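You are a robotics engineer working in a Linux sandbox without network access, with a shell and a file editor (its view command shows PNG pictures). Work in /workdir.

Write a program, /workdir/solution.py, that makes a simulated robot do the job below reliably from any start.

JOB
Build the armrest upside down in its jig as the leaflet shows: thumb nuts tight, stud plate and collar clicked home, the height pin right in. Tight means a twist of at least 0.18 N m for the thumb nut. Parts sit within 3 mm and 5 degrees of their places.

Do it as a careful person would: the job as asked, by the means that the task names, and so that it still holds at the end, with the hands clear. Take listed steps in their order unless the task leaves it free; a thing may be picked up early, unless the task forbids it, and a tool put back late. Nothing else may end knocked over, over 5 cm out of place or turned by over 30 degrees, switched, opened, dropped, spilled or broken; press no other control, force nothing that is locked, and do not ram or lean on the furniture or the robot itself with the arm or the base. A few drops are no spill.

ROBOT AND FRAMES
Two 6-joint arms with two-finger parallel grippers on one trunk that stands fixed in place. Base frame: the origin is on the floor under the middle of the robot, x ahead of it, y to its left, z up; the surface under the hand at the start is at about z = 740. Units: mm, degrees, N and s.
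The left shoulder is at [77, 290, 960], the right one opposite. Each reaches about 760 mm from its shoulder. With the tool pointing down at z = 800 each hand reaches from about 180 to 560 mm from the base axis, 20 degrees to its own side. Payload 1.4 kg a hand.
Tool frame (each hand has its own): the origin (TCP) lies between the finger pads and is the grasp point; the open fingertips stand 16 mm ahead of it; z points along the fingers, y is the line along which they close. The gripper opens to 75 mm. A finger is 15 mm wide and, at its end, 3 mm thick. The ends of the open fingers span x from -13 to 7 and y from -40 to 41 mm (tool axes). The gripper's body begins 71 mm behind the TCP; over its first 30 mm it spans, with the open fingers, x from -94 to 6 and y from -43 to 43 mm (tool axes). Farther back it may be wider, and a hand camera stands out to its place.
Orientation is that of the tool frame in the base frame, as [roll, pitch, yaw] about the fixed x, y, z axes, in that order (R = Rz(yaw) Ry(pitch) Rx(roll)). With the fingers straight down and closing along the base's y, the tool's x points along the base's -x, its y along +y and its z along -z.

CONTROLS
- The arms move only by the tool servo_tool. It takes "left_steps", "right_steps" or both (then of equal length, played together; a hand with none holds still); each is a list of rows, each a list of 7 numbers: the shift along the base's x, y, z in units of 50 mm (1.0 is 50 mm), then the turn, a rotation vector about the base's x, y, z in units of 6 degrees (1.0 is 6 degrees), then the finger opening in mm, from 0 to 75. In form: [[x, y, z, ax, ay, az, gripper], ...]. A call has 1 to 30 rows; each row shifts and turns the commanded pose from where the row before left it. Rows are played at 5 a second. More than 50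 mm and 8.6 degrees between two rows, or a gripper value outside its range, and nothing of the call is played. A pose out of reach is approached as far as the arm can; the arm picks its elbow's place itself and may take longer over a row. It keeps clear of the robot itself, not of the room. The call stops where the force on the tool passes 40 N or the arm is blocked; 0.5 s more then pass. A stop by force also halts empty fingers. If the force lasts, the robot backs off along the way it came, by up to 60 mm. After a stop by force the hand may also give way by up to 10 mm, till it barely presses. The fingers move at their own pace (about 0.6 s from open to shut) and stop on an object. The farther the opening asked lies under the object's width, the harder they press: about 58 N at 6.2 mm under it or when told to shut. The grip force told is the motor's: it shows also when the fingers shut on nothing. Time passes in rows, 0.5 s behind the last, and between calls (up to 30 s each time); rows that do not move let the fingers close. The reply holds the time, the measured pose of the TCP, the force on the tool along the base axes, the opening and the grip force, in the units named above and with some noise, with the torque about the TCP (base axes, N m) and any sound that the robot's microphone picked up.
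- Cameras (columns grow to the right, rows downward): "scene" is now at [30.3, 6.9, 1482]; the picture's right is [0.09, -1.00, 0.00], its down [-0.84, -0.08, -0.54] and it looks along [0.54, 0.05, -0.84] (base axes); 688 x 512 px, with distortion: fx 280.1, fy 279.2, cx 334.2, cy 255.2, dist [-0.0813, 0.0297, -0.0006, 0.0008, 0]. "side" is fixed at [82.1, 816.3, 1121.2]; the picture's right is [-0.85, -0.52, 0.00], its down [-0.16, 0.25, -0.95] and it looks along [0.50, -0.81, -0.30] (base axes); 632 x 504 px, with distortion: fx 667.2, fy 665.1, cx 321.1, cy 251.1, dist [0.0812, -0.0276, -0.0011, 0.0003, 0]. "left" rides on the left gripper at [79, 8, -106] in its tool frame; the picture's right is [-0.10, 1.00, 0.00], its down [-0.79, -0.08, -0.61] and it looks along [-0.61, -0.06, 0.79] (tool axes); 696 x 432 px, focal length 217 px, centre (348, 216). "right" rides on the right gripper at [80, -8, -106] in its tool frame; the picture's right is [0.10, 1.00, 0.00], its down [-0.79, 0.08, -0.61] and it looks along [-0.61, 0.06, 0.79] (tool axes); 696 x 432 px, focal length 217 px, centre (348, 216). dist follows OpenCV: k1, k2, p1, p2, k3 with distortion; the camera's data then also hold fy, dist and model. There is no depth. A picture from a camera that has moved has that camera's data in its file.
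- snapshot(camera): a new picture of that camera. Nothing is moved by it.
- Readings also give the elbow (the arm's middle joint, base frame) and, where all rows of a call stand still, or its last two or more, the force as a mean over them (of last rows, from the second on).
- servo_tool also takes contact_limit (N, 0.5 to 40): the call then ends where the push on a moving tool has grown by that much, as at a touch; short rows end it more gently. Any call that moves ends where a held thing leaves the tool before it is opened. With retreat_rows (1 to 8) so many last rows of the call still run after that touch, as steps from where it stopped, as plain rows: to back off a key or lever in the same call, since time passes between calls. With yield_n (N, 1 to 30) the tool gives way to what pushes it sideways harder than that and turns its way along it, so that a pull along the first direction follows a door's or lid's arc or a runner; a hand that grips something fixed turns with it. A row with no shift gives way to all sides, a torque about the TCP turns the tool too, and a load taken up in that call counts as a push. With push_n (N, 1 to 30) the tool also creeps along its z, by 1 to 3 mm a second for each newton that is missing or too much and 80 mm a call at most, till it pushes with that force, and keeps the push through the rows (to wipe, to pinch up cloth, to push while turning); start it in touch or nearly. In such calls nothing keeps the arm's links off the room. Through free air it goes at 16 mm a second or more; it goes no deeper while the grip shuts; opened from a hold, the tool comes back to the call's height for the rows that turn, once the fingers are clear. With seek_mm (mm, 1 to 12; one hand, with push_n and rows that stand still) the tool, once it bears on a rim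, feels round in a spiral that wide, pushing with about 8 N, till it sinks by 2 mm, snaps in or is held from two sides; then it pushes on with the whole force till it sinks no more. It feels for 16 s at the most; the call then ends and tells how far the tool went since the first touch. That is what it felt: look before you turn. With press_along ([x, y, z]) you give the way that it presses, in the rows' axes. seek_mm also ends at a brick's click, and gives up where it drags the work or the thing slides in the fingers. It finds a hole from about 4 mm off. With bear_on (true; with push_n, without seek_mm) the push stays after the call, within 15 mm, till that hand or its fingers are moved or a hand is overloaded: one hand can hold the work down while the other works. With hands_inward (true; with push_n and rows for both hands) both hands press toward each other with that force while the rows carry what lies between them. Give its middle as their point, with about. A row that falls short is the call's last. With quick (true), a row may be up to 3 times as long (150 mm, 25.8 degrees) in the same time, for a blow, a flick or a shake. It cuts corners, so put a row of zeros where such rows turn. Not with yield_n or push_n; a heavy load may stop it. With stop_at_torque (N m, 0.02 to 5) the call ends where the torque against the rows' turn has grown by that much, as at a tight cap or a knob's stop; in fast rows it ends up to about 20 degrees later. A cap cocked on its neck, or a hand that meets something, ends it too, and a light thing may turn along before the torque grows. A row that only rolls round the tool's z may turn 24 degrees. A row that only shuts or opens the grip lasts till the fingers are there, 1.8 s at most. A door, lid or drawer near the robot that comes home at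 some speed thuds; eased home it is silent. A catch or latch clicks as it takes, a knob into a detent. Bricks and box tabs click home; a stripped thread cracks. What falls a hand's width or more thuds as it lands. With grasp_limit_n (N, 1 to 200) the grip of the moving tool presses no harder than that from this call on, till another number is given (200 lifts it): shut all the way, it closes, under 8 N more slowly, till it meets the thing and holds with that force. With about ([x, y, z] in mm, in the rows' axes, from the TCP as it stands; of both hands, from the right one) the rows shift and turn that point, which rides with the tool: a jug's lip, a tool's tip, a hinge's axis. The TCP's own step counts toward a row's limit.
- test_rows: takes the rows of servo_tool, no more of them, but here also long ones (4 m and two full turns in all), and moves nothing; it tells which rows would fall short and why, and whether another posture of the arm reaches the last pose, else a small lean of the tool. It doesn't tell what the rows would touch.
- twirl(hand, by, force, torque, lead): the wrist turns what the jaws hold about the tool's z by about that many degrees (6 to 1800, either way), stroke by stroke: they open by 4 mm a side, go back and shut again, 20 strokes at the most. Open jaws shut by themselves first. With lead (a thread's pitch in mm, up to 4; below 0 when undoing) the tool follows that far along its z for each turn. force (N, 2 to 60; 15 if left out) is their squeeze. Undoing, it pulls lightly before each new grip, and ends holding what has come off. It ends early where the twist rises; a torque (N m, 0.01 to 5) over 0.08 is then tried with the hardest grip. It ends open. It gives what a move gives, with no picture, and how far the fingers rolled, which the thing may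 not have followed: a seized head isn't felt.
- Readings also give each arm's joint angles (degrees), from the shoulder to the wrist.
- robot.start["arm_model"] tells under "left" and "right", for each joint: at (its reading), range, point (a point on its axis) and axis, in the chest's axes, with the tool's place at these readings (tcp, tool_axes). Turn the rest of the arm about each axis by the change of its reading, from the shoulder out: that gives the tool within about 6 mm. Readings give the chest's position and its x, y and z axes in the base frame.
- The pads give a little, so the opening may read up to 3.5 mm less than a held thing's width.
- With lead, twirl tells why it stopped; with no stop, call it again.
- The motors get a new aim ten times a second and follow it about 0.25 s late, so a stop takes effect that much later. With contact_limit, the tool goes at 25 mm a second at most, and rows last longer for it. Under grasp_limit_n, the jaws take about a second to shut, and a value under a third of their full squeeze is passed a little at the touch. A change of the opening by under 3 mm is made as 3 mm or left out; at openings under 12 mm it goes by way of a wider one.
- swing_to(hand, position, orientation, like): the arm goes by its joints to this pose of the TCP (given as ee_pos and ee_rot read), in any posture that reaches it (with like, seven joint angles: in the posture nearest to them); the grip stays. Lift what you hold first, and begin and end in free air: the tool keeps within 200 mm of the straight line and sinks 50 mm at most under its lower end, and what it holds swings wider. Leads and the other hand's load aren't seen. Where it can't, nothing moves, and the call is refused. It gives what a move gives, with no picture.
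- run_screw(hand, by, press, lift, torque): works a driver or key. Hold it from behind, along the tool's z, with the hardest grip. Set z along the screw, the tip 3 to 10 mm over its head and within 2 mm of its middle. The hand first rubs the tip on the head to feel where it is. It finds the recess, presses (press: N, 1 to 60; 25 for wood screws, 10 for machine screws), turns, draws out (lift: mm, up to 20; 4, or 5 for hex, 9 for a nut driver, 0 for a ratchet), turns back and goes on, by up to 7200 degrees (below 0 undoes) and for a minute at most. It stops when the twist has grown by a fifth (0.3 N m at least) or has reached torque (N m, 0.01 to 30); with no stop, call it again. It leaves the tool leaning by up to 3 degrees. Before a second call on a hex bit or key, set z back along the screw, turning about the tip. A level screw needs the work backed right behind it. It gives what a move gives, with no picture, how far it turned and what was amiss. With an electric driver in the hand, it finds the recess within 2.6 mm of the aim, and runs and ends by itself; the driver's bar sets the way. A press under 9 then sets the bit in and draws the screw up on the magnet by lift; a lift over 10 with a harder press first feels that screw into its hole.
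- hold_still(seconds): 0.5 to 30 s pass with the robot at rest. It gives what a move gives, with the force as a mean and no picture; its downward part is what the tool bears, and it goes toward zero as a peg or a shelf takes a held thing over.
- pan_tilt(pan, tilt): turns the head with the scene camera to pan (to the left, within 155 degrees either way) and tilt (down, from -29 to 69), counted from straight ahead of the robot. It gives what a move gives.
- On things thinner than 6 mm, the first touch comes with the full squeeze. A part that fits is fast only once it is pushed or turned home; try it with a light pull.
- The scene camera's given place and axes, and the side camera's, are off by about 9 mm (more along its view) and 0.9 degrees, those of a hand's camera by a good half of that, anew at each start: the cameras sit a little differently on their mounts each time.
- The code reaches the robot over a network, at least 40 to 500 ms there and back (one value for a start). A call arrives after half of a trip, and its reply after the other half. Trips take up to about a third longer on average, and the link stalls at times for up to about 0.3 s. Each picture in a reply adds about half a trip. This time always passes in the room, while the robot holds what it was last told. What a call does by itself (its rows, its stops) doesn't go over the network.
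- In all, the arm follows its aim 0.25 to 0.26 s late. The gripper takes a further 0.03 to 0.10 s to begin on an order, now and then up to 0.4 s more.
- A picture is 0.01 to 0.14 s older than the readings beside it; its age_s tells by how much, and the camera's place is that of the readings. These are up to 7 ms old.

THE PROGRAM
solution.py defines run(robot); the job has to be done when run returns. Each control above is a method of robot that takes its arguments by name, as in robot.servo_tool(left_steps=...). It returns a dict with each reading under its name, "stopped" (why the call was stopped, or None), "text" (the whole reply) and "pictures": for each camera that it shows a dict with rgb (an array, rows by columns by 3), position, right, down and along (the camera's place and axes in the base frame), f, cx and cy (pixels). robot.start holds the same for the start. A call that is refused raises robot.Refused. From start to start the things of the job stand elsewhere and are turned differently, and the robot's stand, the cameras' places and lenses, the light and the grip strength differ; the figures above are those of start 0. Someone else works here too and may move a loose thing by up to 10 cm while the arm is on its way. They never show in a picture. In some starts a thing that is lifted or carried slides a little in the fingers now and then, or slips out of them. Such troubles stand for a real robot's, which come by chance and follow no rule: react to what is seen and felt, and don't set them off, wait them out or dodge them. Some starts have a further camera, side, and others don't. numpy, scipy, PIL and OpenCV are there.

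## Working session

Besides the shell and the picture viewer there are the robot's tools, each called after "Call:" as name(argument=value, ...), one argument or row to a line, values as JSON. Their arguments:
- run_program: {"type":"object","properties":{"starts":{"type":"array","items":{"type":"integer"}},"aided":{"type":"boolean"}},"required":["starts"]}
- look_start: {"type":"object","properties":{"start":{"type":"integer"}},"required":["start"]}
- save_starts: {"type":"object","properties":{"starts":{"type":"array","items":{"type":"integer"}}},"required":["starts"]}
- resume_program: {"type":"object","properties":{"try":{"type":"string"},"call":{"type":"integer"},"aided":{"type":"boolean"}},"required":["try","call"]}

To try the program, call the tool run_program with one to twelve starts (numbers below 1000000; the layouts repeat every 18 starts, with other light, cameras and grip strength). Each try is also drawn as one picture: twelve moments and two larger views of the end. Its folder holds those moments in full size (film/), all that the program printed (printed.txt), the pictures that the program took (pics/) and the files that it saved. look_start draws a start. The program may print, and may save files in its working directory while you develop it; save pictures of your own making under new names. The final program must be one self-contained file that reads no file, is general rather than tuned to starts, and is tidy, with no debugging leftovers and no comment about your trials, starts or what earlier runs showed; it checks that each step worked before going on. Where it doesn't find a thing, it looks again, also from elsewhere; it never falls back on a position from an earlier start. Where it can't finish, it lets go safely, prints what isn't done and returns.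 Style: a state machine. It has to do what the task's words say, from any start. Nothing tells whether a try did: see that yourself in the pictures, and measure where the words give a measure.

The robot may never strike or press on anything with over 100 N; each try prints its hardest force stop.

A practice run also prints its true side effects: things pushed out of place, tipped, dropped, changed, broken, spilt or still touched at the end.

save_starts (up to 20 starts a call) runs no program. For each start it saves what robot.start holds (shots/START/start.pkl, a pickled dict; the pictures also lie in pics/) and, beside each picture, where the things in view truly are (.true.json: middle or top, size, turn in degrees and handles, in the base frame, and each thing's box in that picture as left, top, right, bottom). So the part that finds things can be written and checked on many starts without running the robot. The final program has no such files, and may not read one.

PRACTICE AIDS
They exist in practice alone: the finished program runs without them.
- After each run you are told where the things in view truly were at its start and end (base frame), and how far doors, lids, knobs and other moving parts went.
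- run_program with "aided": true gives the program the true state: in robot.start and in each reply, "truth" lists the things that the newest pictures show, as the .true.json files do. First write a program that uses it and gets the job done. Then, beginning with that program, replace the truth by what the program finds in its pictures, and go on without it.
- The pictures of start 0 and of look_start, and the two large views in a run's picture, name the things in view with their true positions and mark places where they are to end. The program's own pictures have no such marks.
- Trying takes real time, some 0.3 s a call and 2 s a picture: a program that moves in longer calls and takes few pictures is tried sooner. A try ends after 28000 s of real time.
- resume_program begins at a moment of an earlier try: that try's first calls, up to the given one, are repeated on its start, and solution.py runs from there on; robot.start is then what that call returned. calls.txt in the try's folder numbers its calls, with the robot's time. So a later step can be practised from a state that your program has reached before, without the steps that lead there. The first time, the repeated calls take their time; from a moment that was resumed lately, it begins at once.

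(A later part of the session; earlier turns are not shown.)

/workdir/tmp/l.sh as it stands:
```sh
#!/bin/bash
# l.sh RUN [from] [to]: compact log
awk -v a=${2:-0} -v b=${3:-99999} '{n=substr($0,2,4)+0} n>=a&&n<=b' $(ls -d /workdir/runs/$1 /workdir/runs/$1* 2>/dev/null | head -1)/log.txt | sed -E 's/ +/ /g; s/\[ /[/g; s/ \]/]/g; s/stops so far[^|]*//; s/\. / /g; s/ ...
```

```bash
cd /workdir && W=260 tmp/l.sh 039_start37 1062 1092 | grep -v shares; grep -n "presses" src/20_models.py | head -20
```

```text
[1062 2258 166] look right q0.66 miss [0.16 -0.03 0.54 0.07 0.02 0.04]
[1062 2258 166] steer [0.64 -0.17 -1.77] [-0.04 -0.19 -0.05]
[1063 2263 166] servo r 13 [-0.35 0.1 -8.76 0 0.19 -0.06] g 0.0 -> [502.7 54.9 927.9] F [3.1 4.4 0.9] T [-0.05 0.02 -0.03] gap 62.9 59.9 
[1064 2263 166] look right q0.66 miss [0.01 -0.34 0.12 0.02 0.01 0.04]
[1064 2263 166] rock [0.08 -0.46 -0.13 -0.39 -0.02 0.13]
[1064 2263 166] lack [-0.85 -0.71 11.62 0.2 0.04 -0.63] [([508.0, 49.0, 906.0], 89.0, 1)]
[1065 2268 166] servo r 13 [0 0 0 0 0 0] g 0.0 {'push_n': 5.0} -> [503.6 55.9 916.2] F [-2 -2.1 5] T [-0.07 0.15 0.01] gap 62.9 60.1 
[1066 2268 167] look right q0.65 miss [-1.66 0.1 -1.12 -0.12 -0.15 0.05]
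[1066 2268 167] rock [0.02 -0.51 -0.01 -0.27 0.01 0.16]
[1066 2268 167] lack [0.73 -2.11 1.85 -0.61 -0.45 -0.23] [([510.0, 51.0, 896.0], 90.0, 2)]
[1067 2271 167] servo r 8 [0 0 0 0 0 0] g 0.0 {'push_n': 1} -> [503.7 56 917] F [-3 -1.9 0.8] T [-0.01 0.05 -0.03] gap 62.9 60.1 
[1068 2272 167] servo r 1 [0 0 0 0 0 0] g 75.0 -> [502.9 55.1 913.8] F [-1 -1.9 -1.3] T [0.06 0.01 -0.04] gap 75.1 0.0 
[1069 2275 167] servo r 6 [-15.23 1.05 36.99 -0.06 -0.03 0.16] g 75.0 -> [488 57.1 947.2] F [0.5 0.6 -1.5] T [0.05 0.02 0] gap 75.1 0.0 
[1069 2275 167] == STATE confirm column collar
[1070 2275 167] look right q0.67 miss [0.24 -0.79 0.66 0.02 -0.07 0.01]
[1070 2275 167] confirm column collar 0.74 [0.6 -0.86 1.52 0.15 0.03 0.25] [([510.0, 51.0, 896.0], 90.0, 0)]
[1070 2275 167] == STATE push column collar
[1070 2275 168] touch left [12.88 -0.14 183.19 -106.48 136.76 -14.77] 0.9204784413419941
[1071 2281 168] servo r 18 [-239.78 -373.57 40.47 -0.4 35.53 -6.54] g 75.0 -> [249.2 -317.7 991] F [0.6 -0.7 2] T [-0.01 -0.06 -0.04] gap 75.1 0.1 
[1072 2282 168] servo l 1 [0 0 0 0 0 0] g 0.0 -> [246.7 386.9 967.2] F [0 0.3 -0.4] T [0.01 0 0.02] gap 0.0 45.0 
[1073 2286 168] servo l 16 [269 -345.25 -13.62 -10.73 -13.5 44.48] g 0.0 -> [516.1 41.6 954.6] F [-2.5 -0.4 -0.5] T [0.02 0.01 -0.03] gap 0.0 44.6 
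[1074 2286 168] look left q0.63 miss [2.25 0.72 -0.09 0.04 0.09 0.15]
[1074 2286 168] steer [-0.22 -0.75 1.52] [-0.16 -0.06 0.46]
[1075 2290 168] servo l 11 [0.16 0.18 -20.29 -0.26 -0.2 0.42] g 0.0 -> [514.3 41.2 933.8] F [2.8 -1.3 0.9] T [-0.02 0.04 0] gap 0.0 44.5 
[1076 2290 168] look left q0.63 miss [-1.36 -0.4 -0.18 0.05 -0.06 -0.14]
[1076 2290 168] steer [-1.45 0.35 0.77] [-0.34 0.02 -0.13]
[1077 2294 168] servo l 10 [1.06 -0.22 -0.28 -0.04 -0.35 -0.11] g 0.0 -> [516.4 41 932.1] F [4.3 -2.3 1] T [-0.01 0.03 -0.01] gap 0.0 44.6 
[1078 2294 168] look left q0.63 miss [-0.07 0.23 0.15 0.04 -0.01 -0.01]
[1078 2294 168] steer [0.47 0.16 -1.12] [-0.15 0.19 0.03]
[1079 2297 168] servo l 8 [0 0 0 0 0 0] g 0.0 {'push_n': 6} -> [518.1 40.4 926.8] F [2.8 -0.7 5.8] T [0.1 0.04 -0.02] gap 0.0 45.2 
[1080 2301 168] servo l 13 [0 0 0 0 0 0] g 0.0 {'push_n': 27.0} -> [570.5 30.8 910.3] F [4.5 3.7 14.8] T [-0.01 -0.14 -0.01] gap 0.0 44.4 
[1081 2303 168] servo l 6 [0 0 0 0 0 0] g 0.0 {'push_n': 1} -> [552.8 30.1 919.8] F [2.9 0.7 8.6] T [-0.03 -0.09 0.06] gap 0.0 44.9 
[1082 2305 168] servo l 6 [-0.08 0.34 21.92 -0.01 0.02 0.01] g 0.0 -> [530 37.1 926.1] F [-1.6 1.4 0.1] T [0 -0.06 0.01] gap 0.0 43.9 
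[1083 2312 168] servo l 1 [0 0 0 0 0 0] g 30.0 -> [531.5 36.1 927.5] F [-2.5 1.5 2.3] T [-0.07 0.05 0.17] gap 7.0 0.0 
[1083 2312 168] == STATE confirm column collar
[1084 2312 169] LOOK left FAILED
[1084 2312 169] confirm column collar 0.0 [0.6 -0.86 1.52 0.15 0.03 0.25] [([539.0, 51.0, 901.0], 86.0, 11)]
[1085 2312 169] LOOK left FAILED
[1085 2312 169] confirm column collar 0.0 [0.6 -0.86 1.52 0.15 0.03 0.25] [([539.0, 51.0, 901.0], 86.0, 10)]
[1086 2312 170] LOOK left FAILED
[1086 2312 170] confirm column collar 0.0 [0.6 -0.86 1.52 0.15 0.03 0.25] [([539.0, 51.0, 901.0], 86.0, 10)]
[1086 2312 170] TROUBLE the column collar is not where it was 
[1086 2312 170] == STATE recover column collar
[1087 2317 170] servo l 6 [-4.91 3.03 40.51 -0.03 -0.1 0.1] g 30.0 -> [514.5 45.7 957] F [-1.9 0.1 -1.5] T [0 -0.03 0.07] gap 6.7 0.1 
[1088 2317 170] LOOK left FAILED
[1088 2317 170] == STATE choose column collar
[1088 2317 170] == STATE search column collar
[1089 2324 170] servo l 1 [0 0 0 0 0 0] g 75.0 -> [512.6 44.8 958.8] F [4.7 -2.5 0.8] T [0 0.02 -0.02] gap 7.0 0.0 
[1090 2328 171] servo l 7 [16.91 74.38 -87.56 -16.77 20.78 3.61] g 75.0 -> [540.3 92.9 910.9] F [1.1 2.4 19] T [-0.43 0.4 0.2] gap 7.8 0.1 
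[1091 2330 171] servo l 10 [31.88 -130.75 -1.97 40.2 -40.86 5.2] g 75.0 -> [547.4 86.1 908.6] F [2.9 -0.5 0.6] T [0.04 0.01 0.01] gap 28.9 59.8 | stopped in row 4 (left hand): the force on the tool passed its limit at 42 N (the readings are from after the stop
[1092 2334 172] servo l 11 [-87.31 9.75 -22.61 -12.07 -63.52 -22.56] g 75.0 -> [461.9 95.6 888.1] F [-1 0.3 -0.1] T [0.01 -0.05 0.04] gap 74.7 0.2 
173:    def __init__(self, name, shape, turns, weight, balance, pinches, rests, presses):
179:        self.presses = presses  # points on which a fingertip may push it home
```

```bash
cd /workdir && cat src/20_models.py | sed -n 1,258p
```

```text
# ---------------------------------------------------------------- the bench
# The bench frame has its origin on the table under the middle of the jig's nest, x to the back, z up.

TABLE_HEIGHT = 740.0
BOARD, JIG = 8.0, 11.8
BOARDS = [((-59.7, 43.2), (-134.8, 134.8), JIG), ((-120, 150), (165, 385), BOARD), ((-120, 150), (-405, -165), BOARD)]
STUD = 66.0


def nest_block(inner, half):
    outline = ((inner, JIG), (inner, 22.6), (inner + 2.7, 28), (inner + 12, 28), (inner + 12, JIG))
    return np.array([(u, v, z) for v in (-half, half) for u, z in outline])


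def bench_shape():
    solids = [box(xs, ys, (0, top), "wood") for xs, ys, top in BOARDS]
    screws = [rim((x, y, top + 0.2), Z, 4.1) for xs, ys, top in BOARDS
              for x in np.add(xs, (8.8, -8.8)) for y in np.add(ys, (8.8, -8.8))]
    for sign in (1, -1):
        solids += [Solid(nest_block(29.8, 12) * [sign, 1, 1] + [0, y, 0], "wood") for y in (72, -72)]
        solids.append(Solid(nest_block(110.7, 14)[:, [1, 0, 2]] * [1, sign, 1], "wood"))
    solids += [wall.moved(shift(40.2, -350)) for wall in sleeve((40, 70), (13.1, 39.2), BOARD, 42, "wood")]
    solids += [prism(circle(2.7, -95, y, 16), BOARD, 12.8, "metal") for y in (-375, -315, -255, -195)]
    return Shape(solids, screws)


def rests_shape():
    """The bars under the glide strip and the forks under the pin."""
    solids = [box((79, 123), (y - 3, y + 3), (BOARD, 16), "wood") for y in (230, 320)]
    solids += [box((x - 2, x + 2), (-283, -267), (BOARD, 26), "wood") for x in (84, 104)]
    solids += [box((x - 2, x + 2), (y - 1.8, y + 1.8), (26, 32), "wood") for x in (84, 104) for y in (-281.2, -268.8)]
    return Shape(solids + [box((64, 74), (-279, -271), (BOARD, 18), "wood")])


BENCH, RESTS = bench_shape(), rests_shape()
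LEAFLET = Shape([Solid([(x, y, z) for y in (-210, 210) for x, z in ((0, 0), (153, 265), (193, 0))], "paper")], step=6)
ROOM = Shape([box((-2000, 2000), (-2000, 2000), (-200, 0)),
              box((-2000, 2000), (-2000, -535), (0, 2000)),
              box((410, 2000), (-2000, 2000), (0, 2000)),
              box((-140, 410), (445, 2000), (0, 110)),
              box((150, 410), (445, 2000), (0, 280))], step=2000)
STAND = Shape([box((-75, 180), (-410, 410), (850, 905)), prism(circle(70), 895, 1560)]
              + [prism(circle(55, 60, y), 895, 960) for y in (300, -300)], step=8)

# ---------------------------------------------------------------- the gripper

TIP = 16.0
# z, straight edge, back edge, inner face, outer face and outer face at the back edge of the finger on +y
FINGER_PROFILE = [(13.6, 6.2, -5.5, -0.3, 2.2, 2.9), (8.6, 5.9, -10.4, -0.2, 3.8, 3.6), (-4.4, 5.9, -22.0, 0.1, 5.4, 5.4),
                  (-22.4, 6.0, -37.9, 1.2, 11.3, 10.4), (-38.4, 6.0, -52.7, 2.3, 18.4, 18.4),
                  (-46.4, 6.1, -65.4, 2.8, 21.5, 20.8), (-52.4, 6.0, -92.1, 3.9, 24.4, 11.0),
                  (-60.4, 8.0, -91.7, 4.0, 23.0, 16.8)]


def finger_shape(sign, profile):
    cuts = [[(front, sign * inner, z), (front, sign * outer, z), (back, sign * outer_back, z), (back, sign * inner, z)]
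            for z, front, back, inner, outer, outer_back in profile]
    return Shape([Solid(a + b) for a, b in zip(cuts, cuts[1:])])


FINGERS = {sign: finger_shape(sign, FINGER_PROFILE) for sign in (1, -1)}
FINGER_ROOM = finger_shape(1, [(TIP, 7, -6, 0, 3, 3), (8.6, 7, -11, 0, 4, 4), (-4.4, 7, -22.5, 0, 6, 6), FINGER_PROFILE[3],
                               (-46.4, 7, -64, 2.8, 22, 22), (-53, 7, -94, 4, 25, 14), (-69, 10, -94, 4, 25, 20)])
PALM = [box((-96, 12), (-45, 45), (-91, -59)), box((-96, -68), (-18, 18), (-116, -91)),
        prism(circle(31, -44, sides=12), -200, -91)]
PALM_SHAPE = Shape(PALM, step=8)
BODY_ROOM = {side: Shape(PALM + [Solid([(x, y + sign * dy, z + dz) for x, dy, dz in ((-16, 0, 0), (80, 8, 10))
                                        for y in (-7, 7) for z in (-131, -117)]),
                                 box((68, 109), (sign * 8 - 16, sign * 8 + 16), (-134, -93))], step=5)
             for side, sign in SIDES.items()}


def hand_points(side, gap):
    finger = FINGER_ROOM.cloud + [0, gap / 2, 0]
    finger = np.vstack([finger[finger[:, 2] > -10], finger[finger[:, 2] <= -10][::3]])
    return np.vstack([finger, finger * [1, -1, 1], BODY_ROOM[side].cloud[::2], FINGER_ROOM.corners[:4] + [0, gap / 2, 0],
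                      (FINGER_ROOM.corners[:4] + [0, gap / 2, 0]) * [1, -1, 1], BODY_ROOM[side].corners])


def hand_corners(side, gap):
    finger = FINGER_ROOM.corners + [0, gap / 2, 0]
    return np.vstack([finger, finger * [1, -1, 1], BODY_ROOM[side].corners])


def hand_height(side, gap, points, limit):
    """How far points (tool frame) lie from the gripper."""
    folded = np.stack([points[..., 0], np.abs(points[..., 1]) - gap / 2, points[..., 2]], -1)
    return np.minimum(FINGER_ROOM.height(folded, limit), BODY_ROOM[side].height(points, limit))


# ---------------------------------------------------------------- the parts
# Each part's frame has z up as it sits in the armrest, with the origin at its foot.

def pad_shape():
    outline = rounded(220.8, 58.4, 17.8)
    return Shape([prism(outline, 0, 20, "black")] + round_sleeve(outline, (180.5, 40), 20, 25.1, "black"))


def plate_shape():
    studs = [loft((circle(3, x, 0, 16), 15.5), (circle(3, x, 0, 16), 46.5), (circle(2, x, 0, 16), 48), material="metal")
             for x in (STUD, -STUD)]
    return Shape([soft_block(178.6, 38, 15.8, 1.9, "blue")] + studs)


def strip_shape():
    holes = [rim((x, 0, z), Z * sign, 3.7) for x in (STUD, -STUD) for z, sign in ((0, -1), (8, 1))]
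    return Shape([prism(rounded(170, 36, 5.2), 0, 8, "white")], holes)


def column_shape():
    solids = [prism(rounded(170.2, 36, 8), 0, 5.8, "black")] + sleeve((55.7, 29.3), (48.4, 22.3), 5.8, 96, "black")
    solids += sleeve((57.6, 31.6), (55.7, 29.3), 86.5, 87.7, "black")
    solids += [Solid([(sign * x, y, z) for y in (-2.1, 2.1) for x, z in ((27.8, 5.8), (44, 5.8), (27.8, 30))], "black")
               for sign in (1, -1)]
    holes = [rim((x, 0, 5.8), Z, 3.4) for x in (STUD, -STUD)] + [rim((0, sign * 14.65, 42), Y * sign, 4.3) for sign in (1, -1)]
    return Shape(solids, holes)


def spacer_shape():
    ring = loft((circle(10.4), 0), (circle(11), 0.6), (circle(11), 7.4), (circle(10.4), 8), material="metal")
    return Shape([ring], [rim((0, 0, z), Z * sign, 3.4) for z, sign in ((0, -1), (8, 1))])


def nut_shape():
    return Shape([prism(circle(6.9), 0, 11.9, "yellow"), prism(circle(13.1), 11.9, 24, "yellow")], [rim((0, 0, 0), -Z, 3.3)])


def liner_shape():
    solids = []
    for length, side, heights in ((23.1, 10.5, (0, 30.6)), (28, 15, (30.6, 40))):
        solids += [box((19.4, length), (-side, side), heights, "white")]
        solids += [box((0, 19.4), (sign * 6.55, sign * side), heights, "white") for sign in (1, -1)]
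    return Shape(solids)


def collar_shape():
    outline = rounded(64, 38, 2.6, 2)
    return Shape(round_sleeve(outline, (41.5, 15.4), 18.3, 22, "grey") + round_sleeve(outline, (56.8, 30.8), 0, 18.3, "grey"))


def bracket_shape():
    def oblong(a, b):
        return np.array([(x, y) for x in (-a, a) for y in (-b, b)])
    solids = [loft((oblong(17.6, 4.5), 0), (oblong(19, 5.9), 4.4), (oblong(19, 5.9), 126.9), material="metal"),
              prism(rounded(38, 91, 3.7, 3) + [0, 39.6], 126.9, 135, "metal")]
    holes = [rim((0, sign * 5.9, z), Y * sign, 4.6) for sign in (1, -1) for z in (18, 36)]
    holes += [rim((0, y, z), Z * sign, 3.3) for y in (40, 68) for z, sign in ((135, 1), (126.9, -1))]
    return Shape(solids, holes)


def pin_shape():
    shaft = loft((circle(2.6, sides=16), 0), (circle(4, sides=16), 2), (circle(4, sides=16), 34), material="metal")
    return Shape([prism(circle(11.8), 34, 48, "red"), shaft])


def grid(xs, ys, zs):
    return np.array([(x, y, z) for x in np.ravel(xs) for y in np.ravel(ys) for z in np.ravel(zs)], float)


def lowest(shape, turns):
    """How far below its origin the shape reaches when turned."""
    return (turns[..., 2, :] @ shape.corners.T).min(-1)


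def ground_under(place):
    """The height of the board or the table at a place."""
    return sum(top for xs, ys, top in BOARDS if xs[0] < place[0] < xs[1] and ys[0] < place[1] < ys[1])


class Kind:
    """A sort of part: its shape, where it can be pinched, and how it can lie on a table."""

    def __init__(self, name, shape, turns, weight, balance, pinches, rests, presses):
        self.name, self.shape = name, shape
        self.round = turns > 2
        self.symmetries = frame(rot(Z, np.arange(turns) * 360 / turns))
        self.weight, self.balance = weight, np.array(balance, float)
        self.pinches = pinches  # closing axis, width and the points that may lie just inside the fingertips
        self.presses = presses  # points on which a fingertip may push it home
        self.rests = [unit(down) for down in rests]
        self.material = max(shape.solids, key=lambda solid: np.prod(solid.half)).material

    def twin(self, pose, like):
        """Of the poses that look the same, the one nearest to another."""
        relative = np.swapaxes(pose[..., :3, :3], -1, -2) @ like[..., :3, :3]
        angle = np.degrees(np.arctan2(relative[..., 1, 0] - relative[..., 0, 1], relative[..., 0, 0] + relative[..., 1, 1]))
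        step = 360 / len(self.symmetries)
        return pose @ frame(rot(Z, angle if self.round else step * np.rint(angle / step)))

    def differences(self, poses, pose):
        """How far the part's corners lie from those at another pose."""
        corners = self.shape.centre + self.shape.half * grid(*3 * [(-0.8, 0.8)])
        return np.linalg.norm(carry(self.twin(poses, pose), corners) - carry(pose, corners), axis=-1).max(-1)

    def face_up(self, poses):
        """The same poses, with a part whose two faces are alike taken as right way up."""
        over = (poses[:, 2, 2] < 0) & (self in (SPACER, STRIP))
        return np.where(over[:, None, None], poses @ turned_about(self.shape.centre, rot(X, 180)), poses)

    def downs(self):
        """All directions in the part's own axes that may point down when it lies."""
        downs = np.vstack([self.symmetries[:, :3, :3] @ down for down in self.rests])
        return downs[thinned(downs, 0.01)]

    def levelled(self, pose):
        """The pose in which the part lies on the board or the table, on its nearest rest."""
        downs = self.downs() @ pose[:3, :3].T
        middle = carry(pose, [self.balance])[0]
        level = turned_about(middle, turn_onto(downs[downs[:, 2].argmin()], -Z)) @ pose
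        level[2, 3] = ground_under(middle) - lowest(self.shape, level[:3, :3])
        if self is STRIP and RESTS.height(carry(level, self.shape.cloud)).min() < -1:
            level[2, 3] += BOARD
        return level

    def settled(self, pose, cov):
        """A measured pose with its covariance, made level if it is nearly so."""
        level = self.levelled(pose)
        if self.differences(level, pose) < 1.2 + self.shape.radius / 80:
            return level, upright_spread(level, 1, 0.1, 0.1, 1)
        return pose, cov

    def tipped(self, pose, down):
        """The pose after falling from an edge onto the rest whose own direction down is given."""
        corners = carry(pose, self.shape.corners)
        pivot = corners[corners[:, 2] < corners[:, 2].min() + 1].mean(0)
        return self.levelled(turned_about(pivot, turn_onto(pose[:3, :3] @ down, -Z)) @ pose)


PAD = Kind("arm pad", pad_shape(), 2, 2.0, (0, 0, 12),
           [(Y, 58, grid(np.arange(-80, 81, 16), 0, (9, 12, 16))), (X, 20, grid((-100, 100), (-6, 0, 6), (25, 26, 27, 28)))],
           [-Z, Z, Y], grid((-10, 0, 10), 0, 20))
PLATE = Kind("stud plate", plate_shape(), 2, 1.2, (0, 0, 9),
             [(Y, 38, grid(np.arange(-45, 46, 15), 0, (8, 11, 13, 14.5, 16))),
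              (Z, 16, grid((-30, -15, 0, 15, 30), (-12, -4, 4, 12), 8))], [-Z, Y, (0, 0.89, 0.455)],
             grid((-10, 0, 10), 0, 16))
STRIP = Kind("glide strip", strip_shape(), 2, 0.5, (0, 0, 4),
             [(Y, 36, grid(np.arange(-48, 49, 12), 0, (4, 6, 7.5, 9, 10.5)))], [-Z, Y], grid((-10, 0, 10), 0, 8))
COLUMN = Kind("arm column", column_shape(), 2, 1.3, (0, 0, 32),
              [(Y, 29.3, grid((-12, 0, 12), 0, (45, 60, 75))), (X, 55.4, grid(0, 0, (45, 60, 75)))], [-Z, Y],
              grid((-52, 52), (-9, 9), 6))
SPACER = Kind("spacer", spacer_shape(), 24, 0.1, (0, 0, 4),
              [(Y, 22, grid(0, 0, (4, 6, 7, 8, 9, 10)))], [-Z, X], grid((-6, 6), (-6, 6), 8))
NUT = Kind("thumb nut", nut_shape(), 24, 0.1, (0, 0, 15),
           [(Y, 26, grid(0, 0, (15, 18, 21)))], [-Z, Z, (0.89, 0, -0.46), X], grid(0, 0, 24))
LINER = Kind("slide liner", liner_shape(), 1, 0.2, (13.5, 0, 25),
             [(Y, 30, grid((9, 14, 19, 23), 0, (33, 35.5, 38))), (Y, 21, grid((9, 15), 0, (8, 16))),
              (X, 28, grid(14, (-8, 0, 8), (33, 35.5, 38)))],
             [-Z, Z, -X, (1, 0, -0.16), (0, 1, -0.147), (0, -1, -0.147)], grid(22.5, 0, 40))
COLLAR = Kind("column collar", collar_shape(), 2, 0.3, (0, 0, 13),
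              [(Y, 38, grid((-14, 0, 14), 0, (9, 12, 15))), (X, 64, grid(0, (-6, 0, 6), (9, 12, 15))),
               (Z, 22, grid((-14, 0, 14), (-12, 12), 11))], [-Z, Z, Y, X], grid(0, (-12, 12), 22))
BRACKET = Kind("seat bracket", bracket_shape(), 1, 3.0, (0, 13, 85),
               [(X, 38, np.vstack([grid(0, (-3, 0, 3), (70, 85, 100, 112, 120, 128)), grid(0, (8, 18, 30), (128, 131, 134))])),
                (Y, 11.8, grid((-10, 0, 10), 0, (60, 75, 90))), (Z, 8.1, grid((-10, 0, 10), (30, 42, 54), 130.95))],
               [X, -X, (0, 0.85, -0.52), -Y, Z], grid(0, 2, 135))
PIN = Kind("height pin", pin_shape(), 24, 0.2, (0, 0, 34),
           [(Y, 23.4, grid(0, 0, (39, 41.5, 44)))], [(0.97, 0, -0.23), X, Z], grid(0, 0, 48))
KINDS = [PAD, PLATE, STRIP, COLUMN, SPACER, SPACER, NUT, NUT, LINER, LINER, COLLAR, BRACKET, PIN]
```

```bash
cd /workdir && cat dev/devrun.py | head -150; grep -n "push_n" runs/039_start37/raw.txt | head -3; head -c 1500 runs/039_start37/raw.txt; cat src/15_kinematics.py
```

```text
"""Development wrapper: runs the sources with logging hooks."""
import glob,sys,pickle,time,io,traceback,os
for _f in sorted(glob.glob('/workdir/src/*.py')):
    exec(compile(open(_f).read(),_f,'exec'))
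np.set_printoptions(precision=2,suppress=True,linewidth=200)
_G=globals()
def _named():
    d={}
    for k,v in list(_G.items()):
        if isinstance(v,Kind): d['K:'+k]=v; d['S:'+k]=v.shape
        elif isinstance(v,Shape): d['G:'+k]=v
    for s in (1,-1): d[f'F:{s}']=FINGERS[s]
    for s in SIDES: d['B:'+s]=BODY_ROOM[s]
    return d
class _P(pickle.Pickler):
    def __init__(s,f): super().__init__(f); s.ids={id(v):k for k,v in _named().items()}
    def persistent_id(s,o):
        if isinstance(o,Tap): return 'robot'
        return s.ids.get(id(o))
class _U(pickle.Unpickler):
    robot=None
    def find_class(s,m,n):
        if n in('Dropped','Missing'): return Trouble
        if n in _G and m in ('devrun','lib','__main__','builtins') and isinstance(_G[n],type): return _G[n]
        return super().find_class(m,n)
    def persistent_load(s,k): return s.robot if k=='robot' else _named()[k]
def dump(o,path):
    with open(path,'wb') as f: _P(f).dump(o)
def undump(path,robot=None):
    with open(path,'rb') as f:
        u=_U(f); u.robot=robot; return u.load()
View.__getstate__=lambda s:{k:v for k,v in s.__dict__.items() if k in('chain','bodies','focal','middle','rgb','size','quality','n')}
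def _setstate(s,d):
    s.__dict__.update(d); s.smooth=cv2.GaussianBlur(s.rgb.astype(np.float32),(0,0),0.6)
View.__setstate__=_setstate
LOG=None; T0=time.time(); TAP=None
def log(*a):
    if LOG: print(f'[{TAP.n:4d} {TAP.t:6.0f} {time.process_time():5.0f}]',*a,file=LOG,flush=True)
class Tap:
    def __init__(s,robot):
        s.raw=open('raw.txt','w'); s.r=robot; s.n=0; s.t=robot.start['time']; s.start=robot.start; s.Refused=robot.Refused; s.pics=0
    def __getattr__(s,k):
        f=getattr(s.r,k)
        def g(**kw):
            r=f(**kw); s.n+=1; print('#',s.n,k,{a:(np.round(b,3).tolist() if isinstance(b,list) else b) for a,b in kw.items()},'\n'+r['text'],file=s.raw,flush=True); s.t=r.get('time',s.t); s.last=r
            if k=='snapshot': s.pics+=1
            else:
                h='left' if 'left_steps' in kw else 'right' if 'right_steps' in kw else kw.get('hand')
                if h:
                    rows=np.array(kw.get(h+'_steps',[[0]*7]))
                    ex={a:b for a,b in kw.items() if not a.endswith('_steps') and a!='press_along'}
                    txt=[l for l in r["text"].split("\n") if l and not any(l.startswith(p) for p in("time:","left_","right_","chest","head","left joints","right joints"))]
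                    log('   ',k[:5],h[0],len(rows),rows[:,:6].sum(0)*[50,50,50,6,6,6],'g',rows[-1,6],ex or '','->',np.array(r[h+'_ee_pos']),'F',np.array(r[h+'_contact_force']),'T',np.array(r[h+'_torque']),'gap',r[h+'_finger_gap'],r[h+'_grip_force'],' | '.join(txt))
            return r
        return g
_look=Arm.look
def _logged_look(s,*a,**k):
    before=s.pose; v=_look(s,*a,**k)
    if v is None:
        log('LOOK',s.side,'FAILED'); return v
    v.n=TAP.n; tool=v.chain[0]
    log('look',s.side,'q%.2f'%v.quality,'miss',to_twist(inv(before)@tool.pose),'sd',np.sqrt(np.diag(tool.cov)))
    os.makedirs('views',exist_ok=True); dump(v,f'views/{TAP.n:04d}.pkl')
    return v
def true_of(name):
    return [(t['centre'],t['yaw'],t['tilt']) for t in TAP.last.get('truth',[]) if t['name']==name]
def begin(robot):
    global LOG,TAP
    LOG=open('log.txt','w'); TAP=Tap(robot); Arm.look=_logged_look
    return TAP
def checkpoint(job,state):
    os.makedirs('cp',exist_ok=True); name=state.__name__ if state else 'end'
    log('== STATE',name, job.seat.kind.name if getattr(job,'seat',None) else '')
    dump((job,name),f'cp/{TAP.n:04d}_{name}.pkl')
def restore(robot,path):
    """continue from a checkpoint; call numbering goes on"""
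    job,name=undump(glob.glob(path)[0],robot); robot.n=int(os.path.basename(glob.glob(path)[0])[:4])
    return job,(getattr(job,name) if name!='end' else None)
Part.lays=0; Job.entered=False; Job.origin=None; Plan.extra_leg=4.0
Seat.on_column=property(lambda s: bool(s.mate) and s.mate.kind is COLUMN, lambda s,v: None)
def refresh(job):
    for a,b in zip(job.seats,armrest()):
        for k in ('nominal','edges','travel','snap','roomy','play','shorts'): setattr(a,k,getattr(b,k))
Job.trouble=None; Job.relatches=0; Seat.entry=property(lambda s: max(s.travel-3,s.snap+3), lambda s,v: None)
1083:# 82 servo_tool {'left_steps': [[0.0, 0.0, 0.0, 0.0, 0.0, 0.0, 0.0], [0.0, 0.0, 0.0, 0.0, 0.0, 0.0, 0.0], [0.0, 0.0, 0.0, 0.0, 0.0, 0.0, 0.0], [0.0, 0.0, 0.0, 0.0, 0.0, 0.0, 0.0], [0.0, 0.0, 0.0, 0.0, 0.0, 0.0, 0.0], [0.0, 0.0, 0.0, 0.0, 0.0, 0.0, 0.0], [0.0, 0.0, 0.0, 0.0, 0.0, 0.0, 0.0], [0.0, 0.0, 0.0, 0.0, 0.0, 0.0, 0.0], [0.0, 0.0, 0.0, 0.0, 0.0, 0.0, 0.0], [0.0, 0.0, 0.0, 0.0, 0.0, 0.0, 0.0], [0.0, 0.0, 0.0, 0.0, 0.0, 0.0, 0.0], [0.0, 0.0, 0.0, 0.0, 0.0, 0.0, 0.0]], 'push_n': 5.0, 'press_along': [-0.0, 0.0, -1.0]} 
1109:# 84 servo_tool {'left_steps': [[0.0, 0.0, 0.0, 0.0, 0.0, 0.0, 0.0], [0.0, 0.0, 0.0, 0.0, 0.0, 0.0, 0.0], [0.0, 0.0, 0.0, 0.0, 0.0, 0.0, 0.0], [0.0, 0.0, 0.0, 0.0, 0.0, 0.0, 0.0], [0.0, 0.0, 0.0, 0.0, 0.0, 0.0, 0.0], [0.0, 0.0, 0.0, 0.0, 0.0, 0.0, 0.0], [0.0, 0.0, 0.0, 0.0, 0.0, 0.0, 0.0], [0.0, 0.0, 0.0, 0.0, 0.0, 0.0, 0.0], [0.0, 0.0, 0.0, 0.0, 0.0, 0.0, 0.0], [0.0, 0.0, 0.0, 0.0, 0.0, 0.0, 0.0], [0.0, 0.0, 0.0, 0.0, 0.0, 0.0, 0.0], [0.0, 0.0, 0.0, 0.0, 0.0, 0.0, 0.0]], 'push_n': 12.5, 'press_along': [-0.0, 0.0, -1.0]} 
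1135:# 86 servo_tool {'left_steps': [[0.0, 0.0, 0.0, 0.0, 0.0, 0.0, 0.0], [0.0, 0.0, 0.0, 0.0, 0.0, 0.0, 0.0], [0.0, 0.0, 0.0, 0.0, 0.0, 0.0, 0.0], [0.0, 0.0, 0.0, 0.0, 0.0, 0.0, 0.0], [0.0, 0.0, 0.0, 0.0, 0.0, 0.0, 0.0], [0.0, 0.0, 0.0, 0.0, 0.0, 0.0, 0.0], [0.0, 0.0, 0.0, 0.0, 0.0, 0.0, 0.0], [0.0, 0.0, 0.0, 0.0, 0.0, 0.0, 0.0]], 'push_n': 1, 'press_along': [-0.0, 0.0, -1.0]} 
# 1 servo_tool {'left_steps': [[0.068, 0.271, 0.014, 0.001, 0.003, 0.201, 75.0], [0.093, 0.541, 0.025, 0.002, 0.007, 0.402, 75.0], [0.039, 0.666, 0.026, 0.002, 0.008, 0.502, 75.0], [-0.042, 0.646, 0.02, 0.0, 0.008, 0.502, 75.0], [-0.119, 0.617, 0.014, -0.001, 0.008, 0.502, 75.0], [-0.189, 0.579, 0.008, -0.002, 0.008, 0.502, 75.0], [-0.252, 0.533, 0.002, -0.004, 0.007, 0.502, 75.0], [-0.307, 0.481, -0.005, -0.005, 0.006, 0.502, 75.0], [-0.279, 0.344, -0.008, -0.005, 0.004, 0.402, 75.0], [-0.149, 0.157, -0.006, -0.002, 0.002, 0.201, 75.0]]} 
time: 2.8
left_ee_pos: [244.5, 387.1, 969.1]
left_ee_rot: [179.7, 0.1, -154.9]
left_contact_force: [0.9, 0.1, 0.4]
left_torque: [-0.03, 0.01, 0.04]
left_finger_gap: 75.1
left_grip_force: 0.0
left_joint angles: [-25.0, -5.2, 0.0, 112.1, 73.1, 90.3, 0.0]
left_elbow: [56.0, 297.9, 1223.0]
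right_ee_pos: [288.7, -166.9, 1010.4]
right_ee_rot: [179.6, 0.0, -179.7]
right_contact_force: [0.3, 0.8, 0.6]
right_torque: [0.04, 0.02, 0.0]
right_finger_gap: 75.1
right_grip_force: 0.1
right_joint angles: [25.8, 7.0, 0.0, 90.3, 82.6, 89.6, 25.6]
right_elbow: [107.0, -277.1, 1222.0]
left joints allow a turn about the tool's z of: [120.0, -120.0]
chest position: [0.1, -0.0, 960.0]
chest axes: [[1.0, 0.0, 0.0], [0.0, 1.0, 0.0], [0.0, 0.0, 1.0]]
head pan, tilt: [12.7, 50.7]
# 2 servo_tool {'right_steps': [[0.006, -0.257, -0.009, 0.03, -0.081, -0.064, 75.0], [-0.024, -0.502, -0.03, 0.042, -0.168, -0.129, 75.0], [-0.095, -0.6, -0.06, 0.018, -0.218, -0.162, 75.0],# ---------------------------------------------------------------- the arms

SIDES = {"left": 1, "right": -1}
SHOULDER, UPPER_ARM, FOREARM, FOREARM_BEND, WRIST = 20.0, 264.0, 252.2, 13.76, 74.0
STRETCH = UPPER_ARM + FOREARM - 5.0  # nearer to a straight elbow the arm does not follow steadily
WRIST_TO_TCP = np.array([44.0, 0.0, 166.3])
JOINT_RANGE = np.array([[-148, 148], [-88, 118], [2, 175], [-88, 88], [-88, 88], [-118, 118]], float)
DOWN = np.diag([-1.0, 1.0, -1.0])


def arm_base(side):
    return np.array([60.0, 300.0 * SIDES[side], 960.0])


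def joints_of(side, reply):
    """The six moving joints: swing, shoulder, elbow, wrist pitch, wrist yaw and roll."""
    read, sign = reply[side + "_joint angles"], -SIDES[side]
    return np.array([sign * read[0], read[1], read[3], read[4], sign * (read[5] - 90), sign * read[6]])


def pose_of(side, reply):
    return frame(Rotation.from_euler("xyz", reply[side + "_ee_rot"], degrees=True).as_matrix(), reply[side + "_ee_pos"])


def joint_places(side, joints):
    """Shoulder, elbow, wrist pitch joint and wrist centre, for one set of joints or a stack."""
    slope = np.radians(np.cumsum(joints[..., 1:4], -1) - [0, FOREARM_BEND, 0])
    links = np.array([UPPER_ARM, FOREARM, WRIST])
    out = SHOULDER + np.cumsum(np.insert(links * np.sin(slope), 0, 0, -1), -1)
    up = np.cumsum(np.insert(links * np.cos(slope), 0, 0, -1), -1)
    swing = np.radians(joints[..., :1])
    return arm_base(side) + np.stack([out * np.cos(swing), out * np.sin(swing), up], -1)


def tool_pose(side, joints):
    joints = np.asarray(joints, float)
    turn = (rot(Z, joints[..., 0]) @ rot(Y, joints[..., 1:4].sum(-1))
            @ rot(X, joints[..., 4]) @ rot(Z, joints[..., 5]))
    return frame(turn, joint_places(side, joints)[..., 3, :] + turn @ WRIST_TO_TCP)


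def solve_joints(side, pose):
    """Joints for tool poses, and how far they keep from their limits (degrees; below 0 out of reach)."""
    turn = pose[..., :3, :3]
    wrist = pose[..., :3, 3] - turn @ WRIST_TO_TCP - arm_base(side)
    swing = np.degrees(np.arctan2(wrist[..., 1], wrist[..., 0]))
    local = rot(Z, -swing) @ turn
    pitch = np.arctan2(local[..., 0, 2], local[..., 2, 2]) % (2 * np.pi)
    out = np.hypot(wrist[..., 0], wrist[..., 1]) - SHOULDER - WRIST * np.sin(pitch)
    up = wrist[..., 2] - WRIST * np.cos(pitch)
    bend = np.arccos(np.clip((out ** 2 + up ** 2 - UPPER_ARM ** 2 - FOREARM ** 2) / (2 * UPPER_ARM * FOREARM), -1, 1))
    shoulder = np.degrees(np.arctan2(out, up) - np.arctan2(FOREARM * np.sin(bend), UPPER_ARM + FOREARM * np.cos(bend)))
    elbow = np.degrees(bend) + FOREARM_BEND
    joints = np.stack([swing, shoulder, elbow, np.degrees(pitch) - shoulder - elbow,
                       -np.degrees(np.arcsin(np.clip(local[..., 1, 2], -1, 1))),
                       np.degrees(np.arctan2(local[..., 1, 0], local[..., 1, 1]))], -1)
    room = np.minimum(joints - JOINT_RANGE[:, 0], JOINT_RANGE[:, 1] - joints).min(-1)
    return joints, np.minimum(room, STRETCH - np.hypot(out, up))


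def twist_of_turns(pose, points, axes):
    """The tool's twist, in its own axes, for one degree about each of some axes (6 by n)."""
    back = np.swapaxes(pose[..., :3, :3], -1, -2)
    moved = np.radians(np.cross(axes, pose[..., None, :3, 3] - points))
    return np.concatenate([back @ np.swapaxes(moved, -1, -2), back @ np.swapaxes(axes, -1, -2)], -2)


def joint_slopes(side, joints):
    """The tool's twist for one degree of each joint."""
    pose, places = tool_pose(side, joints), joint_places(side, joints)
    swing = rot(Z, joints[..., 0])
    yaw = swing @ rot(Y, joints[..., 1:4].sum(-1))
    axes = np.stack([swing[..., 2]] + 3 * [swing[..., 1]] + [yaw[..., 0], pose[..., :3, 2]], -2)
    points = np.insert(places[..., [0, 1, 2, 3, 3], :], 0, arm_base(side), -2)
    return twist_of_turns(pose, points, axes)


def link_balls(side, joints):
    """Centres and radii of balls that cover the arm from the shoulder to the wrist."""
    shoulder, elbow, pitch, centre = np.moveaxis(joint_places(side, joints), -2, 0)
    back = -(rot(Z, joints[..., 0]) @ rot(Y, joints[..., 1:4].sum(-1)))[..., 0]
    centres = ([shoulder + share * (elbow - shoulder) for share in (0, 0.25, 0.5, 0.75, 1)]
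               + [elbow + share * (pitch - elbow) for share in (0.2, 0.4, 0.6, 0.8, 1)]
               + [(pitch + centre) / 2 + 20 * back, centre, centre + 50 * back])
    return np.stack(centres, -2), np.array([55, 45, 45, 45, 50, 70, 60, 50, 45, 45, 51, 46, 47.0])
```

```bash
cd /workdir && for r in runs/03[579]_start*; do n=$(basename $r); W=200 tmp/l.sh $n | grep -B2 -A1 -E "'push_n': 2[5-9]" | grep -E "push_n': (6|2[5-9])|steer" | sed -e "s/^/$n /" | sed -e 's/\[0 0 0 0 0 0\] g 0.0//' | cut -c1-170; done | grep -v steer | head -120
```

```text
035_start23 [186 349 53] servo l 12  {'push_n': 27.0} -> [507.7 52.4 793.3] F [-4.9 12.6 25.7] T [0.57 -0.34 0.04] gap 37.2 56.4 heard: snap
035_start23 [991 1776 130] servo r 12  {'push_n': 27.0} -> [522 49.7 900.8] F [-8.5 -4.1 26.5] T [0.15 0.6 0.4] gap 62.9 55.3 heard: snap, snap
035_start33 [115 253 40] servo l 12  {'push_n': 27.0} -> [559.8 43.4 793.8] F [-3.5 9.7 25.3] T [0.81 -0.17 0.1] gap 37.6 53.3 
035_start33 [127 277 41] servo r 9  {'push_n': 6} -> [556.4 -0.1 812.3] F [-4.7 -2.7 4.8] T [-0.03 0.04 -0.01] gap 0.0 41.4 
035_start33 [128 280 41] servo r 13  {'push_n': 27.0} -> [554.9 -0.1 805.5] F [-6.3 -7.1 28] T [-0.35 0.08 -0.1] gap 0.0 41.8 heard: snap
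035_start33 [1335 2732 224] servo r 12  {'push_n': 27.0} -> [552.3 8.4 910.7] F [-11.7 -4.6 26.5] T [-0.11 0.85 0.03] gap 63.0 54.3 heard: snap
035_start35 [126 250 40] servo r 12  {'push_n': 27.0} -> [461.2 -254.8 788.5] F [-14 -6.6 26] T [-0.23 -0.28 -0.05] gap 37.1 55.1 heard: snap
035_start35 [892 1554 101] servo r 12  {'push_n': 27.0} -> [461.4 -255.3 900.2] F [0.7 -1 27.2] T [0.31 0.62 0.08] gap 37.1 54.5 heard: snap
035_start38 [132 236 43] servo l 12  {'push_n': 27.0} -> [507.2 31.1 793.3] F [-5.9 16.4 27.2] T [0.91 -0.1 0.16] gap 37.5 58.0 
035_start38 [146 260 44] servo r 8  {'push_n': 6} -> [507.2 -5.7 807.3] F [-1.2 0.6 6.4] T [-0.04 0.07 -0.02] gap 0.0 41.4 
035_start38 [147 263 44] servo r 13  {'push_n': 27.0} -> [506.3 -6.4 801.7] F [-8.9 -1.9 27.6] T [-0.02 0.04 0.03] gap 0.0 41.3 heard: snap
035_start38 [879 1453 100] servo r 12  {'push_n': 27.0} -> [499.3 1.1 906] F [-9 -3 25.9] T [-0.22 0.38 -0.2] gap 63.0 57.7 heard: snap
035_start42 [192 348 64] servo l 12  {'push_n': 27.0} -> [557 -1.8 787.3] F [-3.9 13.7 23.7] T [0.62 -0.06 0.13] gap 37.4 53.2 
035_start42 [206 371 65] servo r 9  {'push_n': 6} -> [558.7 -9.9 806.4] F [0.5 -0.1 8.5] T [0.06 0.11 0.04] gap 0.0 33.7 
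035_start42 [207 374 65] servo r 13  {'push_n': 27.0} -> [557.6 -10.6 800.3] F [-13.8 -3.6 27.1] T [0.09 0.19 0.08] gap 0.0 34.5 heard: snap
035_start42 [1666 3054 251] servo r 12  {'push_n': 27.0} -> [562.2 1.8 907.9] F [-9.3 -3.4 25] T [-0.17 0.58 -0.05] gap 63.1 52.8 
035_start42 [1677 3069 253] servo r 8  {'push_n': 6} -> [545.6 -3 927] F [1 -0.5 6.1] T [-0.06 0.03 -0.03] gap 0.0 35.7 
035_start42 [1678 3072 253] servo r 13  {'push_n': 27.0} -> [558.2 -1 917.8] F [-6 -9.4 23.6] T [0.01 0.06 0.04] gap 0.0 36.1 heard: snap
035_start44 [246 467 80] servo l 12  {'push_n': 27.0} -> [554.9 13.6 790.7] F [-4.1 12.9 25] T [0.67 -0.05 0.25] gap 37.4 56.0 heard: snap
037_start19 [158 329 63] servo l 12  {'push_n': 27.0} -> [501.4 43.1 794.7] F [-3.4 10.4 25.8] T [0.88 -0.29 0.23] gap 37.4 60.8 heard: snap
037_start21 [179 367 64] servo l 12  {'push_n': 27.0} -> [508.4 51.7 787.1] F [-2.9 11.4 25.4] T [0.43 -0.18 -0.02] gap 37.3 52.2 heard: snap
037_start21 [1052 1821 142] servo r 12  {'push_n': 27.0} -> [507 48 901.4] F [-9.8 -5.3 25.4] T [0.15 0.47 0.25] gap 63.1 51.7 
037_start21 [1064 1842 144] servo l 8  {'push_n': 6} -> [495.7 53.1 915.7] F [2.5 0.5 5.6] T [0.06 0.01 0] gap 0.0 40.8 
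037_start21 [1065 1845 144] servo l 13  {'push_n': 27.0} -> [494.8 52.8 905.6] F [-8 8.6 25.8] T [0.11 -0.22 0.13] gap 0.0 39.9 heard: snap
037_start22 [169 370 54] servo r 12  {'push_n': 27.0} -> [506.1 -65.8 794.9] F [-1 -1.4 26.5] T [0.07 0.34 0.08] gap 37.0 57.6 heard: snap
037_start22 [1030 2139 141] servo r 12  {'push_n': 27.0} -> [500.9 -49.7 899.4] F [-5.4 -1.7 26.7] T [-0.2 0.21 -0.17] gap 63.0 57.2 heard: snap
037_start25 [198 462 71] servo r 12  {'push_n': 27.0} -> [506.3 -46.9 799.5] F [-5.4 -3.1 25.6] T [-0.19 0.07 0.1] gap 37.2 56.8 heard: snap
037_start25 [992 2101 145] servo r 12  {'push_n': 27.0} -> [501.1 -45.4 909.1] F [-6.4 -1.7 25.8] T [-0.28 0.26 -0.1] gap 63.0 57.2 heard: snap
037_start27 [201 411 68] servo l 12  {'push_n': 27.0} -> [501.8 45.3 796.9] F [-5.8 11.2 25.3] T [0.54 -0.42 0.26] gap 37.2 55.6 heard: snap
037_start27 [1090 1928 156] servo r 12  {'push_n': 27.0} -> [510.1 49 905.3] F [-9.6 -5 25.1] T [0.02 0.55 0.63] gap 62.9 54.9 
037_start27 [1104 1954 158] servo l 8  {'push_n': 6} -> [496.4 41.2 928.8] F [-1.7 0.8 3.6] T [-0.03 0.08 -0.03] gap 0.0 37.8 
037_start27 [1105 1957 158] servo l 13  {'push_n': 27.0} -> [499.3 44 920.6] F [-7.2 -0.4 25.7] T [-0.09 0.24 -0.06] gap 0.0 37.6 heard: snap
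037_start28 [271 568 70] servo l 12  {'push_n': 27.0} -> [506.9 -48.1 791.7] F [-6.8 11.9 26.1] T [0.46 -0.52 0.18] gap 37.2 60.2 heard: snap
037_start28 [1354 2467 176] servo r 12  {'push_n': 27.0} -> [509.8 -69.1 895.3] F [-2.6 -10.2 26.5] T [-0.44 0.35 0.15] gap 37.0 59.9 
037_start28 [1365 2482 177] servo r 8  {'push_n': 6} -> [502.4 -57.4 918.8] F [1.3 0.7 6.8] T [0 0.02 -0.04] gap 0.0 45.6 
037_start28 [1366 2485 177] servo r 13  {'push_n': 27.0} -> [500.7 -56.7 908.3] F [-6 -7.6 26.2] T [0.01 -0.04 -0.04] gap 0.0 46.2 heard: snap
039_start29 [130 306 54] servo r 8  {'push_n': 6} -> [507.6 14.6 805.2] F [1.2 -1 8.7] T [-0.03 0.06 -0.02] gap 0.0 41.2 
039_start29 [131 309 54] servo r 13  {'push_n': 27.0} -> [506.1 14.5 800] F [-3.7 -5.9 26.9] T [-0.17 0.01 -0.05] gap 0.0 40.5 heard: snap
039_start29 [922 1902 135] servo r 8  {'push_n': 6} -> [494.5 5.1 923.4] F [-0.9 -1.6 6.7] T [-0.02 0 -0.06] gap 0.0 36.5 
039_start29 [923 1906 135] servo r 13  {'push_n': 27.0} -> [493 5 913.1] F [-7.1 -8 25.4] T [-0.09 -0.01 -0.08] gap 0.0 37.1 heard: snap
039_start30 [123 243 57] servo l 8  {'push_n': 6} -> [507.8 52.4 810.8] F [-2.4 2 5.4] T [0.04 0 -0.03] gap 0.0 41.5 
039_start30 [124 246 57] servo l 13  {'push_n': 27.0} -> [506 52.7 804.5] F [-2.6 6.5 27.9] T [0.22 0.05 0] gap 0.0 41.8 heard: snap
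039_start30 [1137 2039 162] servo l 8  {'push_n': 6} -> [495.8 41.5 931.1] F [2 0 7.9] T [0.09 0.05 0] gap 0.0 42.3 
039_start30 [1138 2042 162] servo l 13  {'push_n': 27.0} -> [493.3 41.8 921.9] F [-2.7 6.9 27.1] T [0.23 0.06 0.02] gap 0.0 42.3 heard: snap
039_start32 [131 292 55] servo r 9  {'push_n': 6} -> [503.1 9.1 808.6] F [-2.4 -0.8 6.4] T [0 0.09 -0.02] gap 0.0 45.1 
039_start32 [132 296 55] servo r 13  {'push_n': 27.0} -> [502.4 8.3 801.9] F [-9.6 -1.3 27.9] T [0 0.27 0.04] gap 0.0 45.1 heard: snap
039_start32 [1341 2806 259] servo r 8  {'push_n': 6} -> [489.4 9.2 929.2] F [-0.2 2 7.5] T [0 0.1 0.01] gap 0.0 42.8 
039_start32 [1342 2810 259] servo r 13  {'push_n': 27.0} -> [500 7.4 921.2] F [-8.3 -3.2 24.6] T [-0.01 0.21 -0.01] gap 0.0 43.2 heard: snap | 
039_start34 [202 380 75] servo l 8  {'push_n': 6} -> [507.9 7.6 805.9] F [0.4 0 7.9] T [0 0.04 0] gap 0.0 34.1 
039_start34 [203 383 75] servo l 13  {'push_n': 27.0} -> [506.2 7.4 800.8] F [-3.4 7.7 27.8] T [0.1 0.04 0.03] gap 0.0 34.5 heard: snap
039_start34 [1100 2066 169] servo l 8  {'push_n': 6} -> [492.6 -4.4 925] F [2.3 -1.1 6.3] T [0.09 0.02 0.02] gap 0.0 39.3 
039_start34 [1101 2069 169] servo l 13  {'push_n': 27.0} -> [491.4 -4.6 915.3] F [-5.1 8.4 25.3] T [0.29 -0.06 0.09] gap 0.0 39.3 heard: snap
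039_start36 [179 332 70] servo l 8  {'push_n': 6} -> [506.3 45.9 806.1] F [0.4 -1.7 7.8] T [-0.04 0.05 -0.02] gap 0.0 44.6 
039_start36 [180 335 70] servo l 13  {'push_n': 27.0} -> [505.1 47.6 800.4] F [-7.5 -1.5 27.3] T [-0.11 0.16 -0.07] gap 0.0 44.4 heard: snap
039_start37 [166 366 67] servo l 8  {'push_n': 6} -> [508.6 46.6 806.4] F [0.5 -1.8 8.4] T [-0.02 0.12 -0.02] gap 0.0 45.8 
039_start37 [167 370 67] servo l 13  {'push_n': 27.0} -> [507.7 48 800.6] F [-7 -1 28] T [-0.11 0.25 -0.07] gap 0.0 45.8 heard: snap
039_start37 [1079 2297 168] servo l 8  {'push_n': 6} -> [518.1 40.4 926.8] F [2.8 -0.7 5.8] T [0.1 0.04 -0.02] gap 0.0 45.2 
039_start37 [1080 2301 168] servo l 13  {'push_n': 27.0} -> [570.5 30.8 910.3] F [4.5 3.7 14.8] T [-0.01 -0.14 -0.01] gap 0.0 44.4 
039_start43 [173 304 62] servo r 8  {'push_n': 6} -> [505.4 -43.9 808.4] F [-1.2 1.1 8.1] T [-0.05 0.08 0] gap 0.0 38.5 
039_start43 [174 307 62] servo r 13  {'push_n': 27.0} -> [503.8 -44.9 802.4] F [-5.9 1.1 27.1] T [-0.14 0.05 -0.07] gap 0.0 38.8 heard: snap
039_start43 [1086 1803 161] servo r 8  {'push_n': 6} -> [493.7 -44.8 928] F [2.1 2.5 6.9] T [-0.02 0.02 -0.05] gap 0.0 44.3 
039_start43 [1087 1806 161] servo r 13  {'push_n': 27.0} -> [495.1 -46.2 919.8] F [-7.2 0.2 25.7] T [-0.12 0.06 -0.04] gap 0.0 43.8 heard: snap
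```

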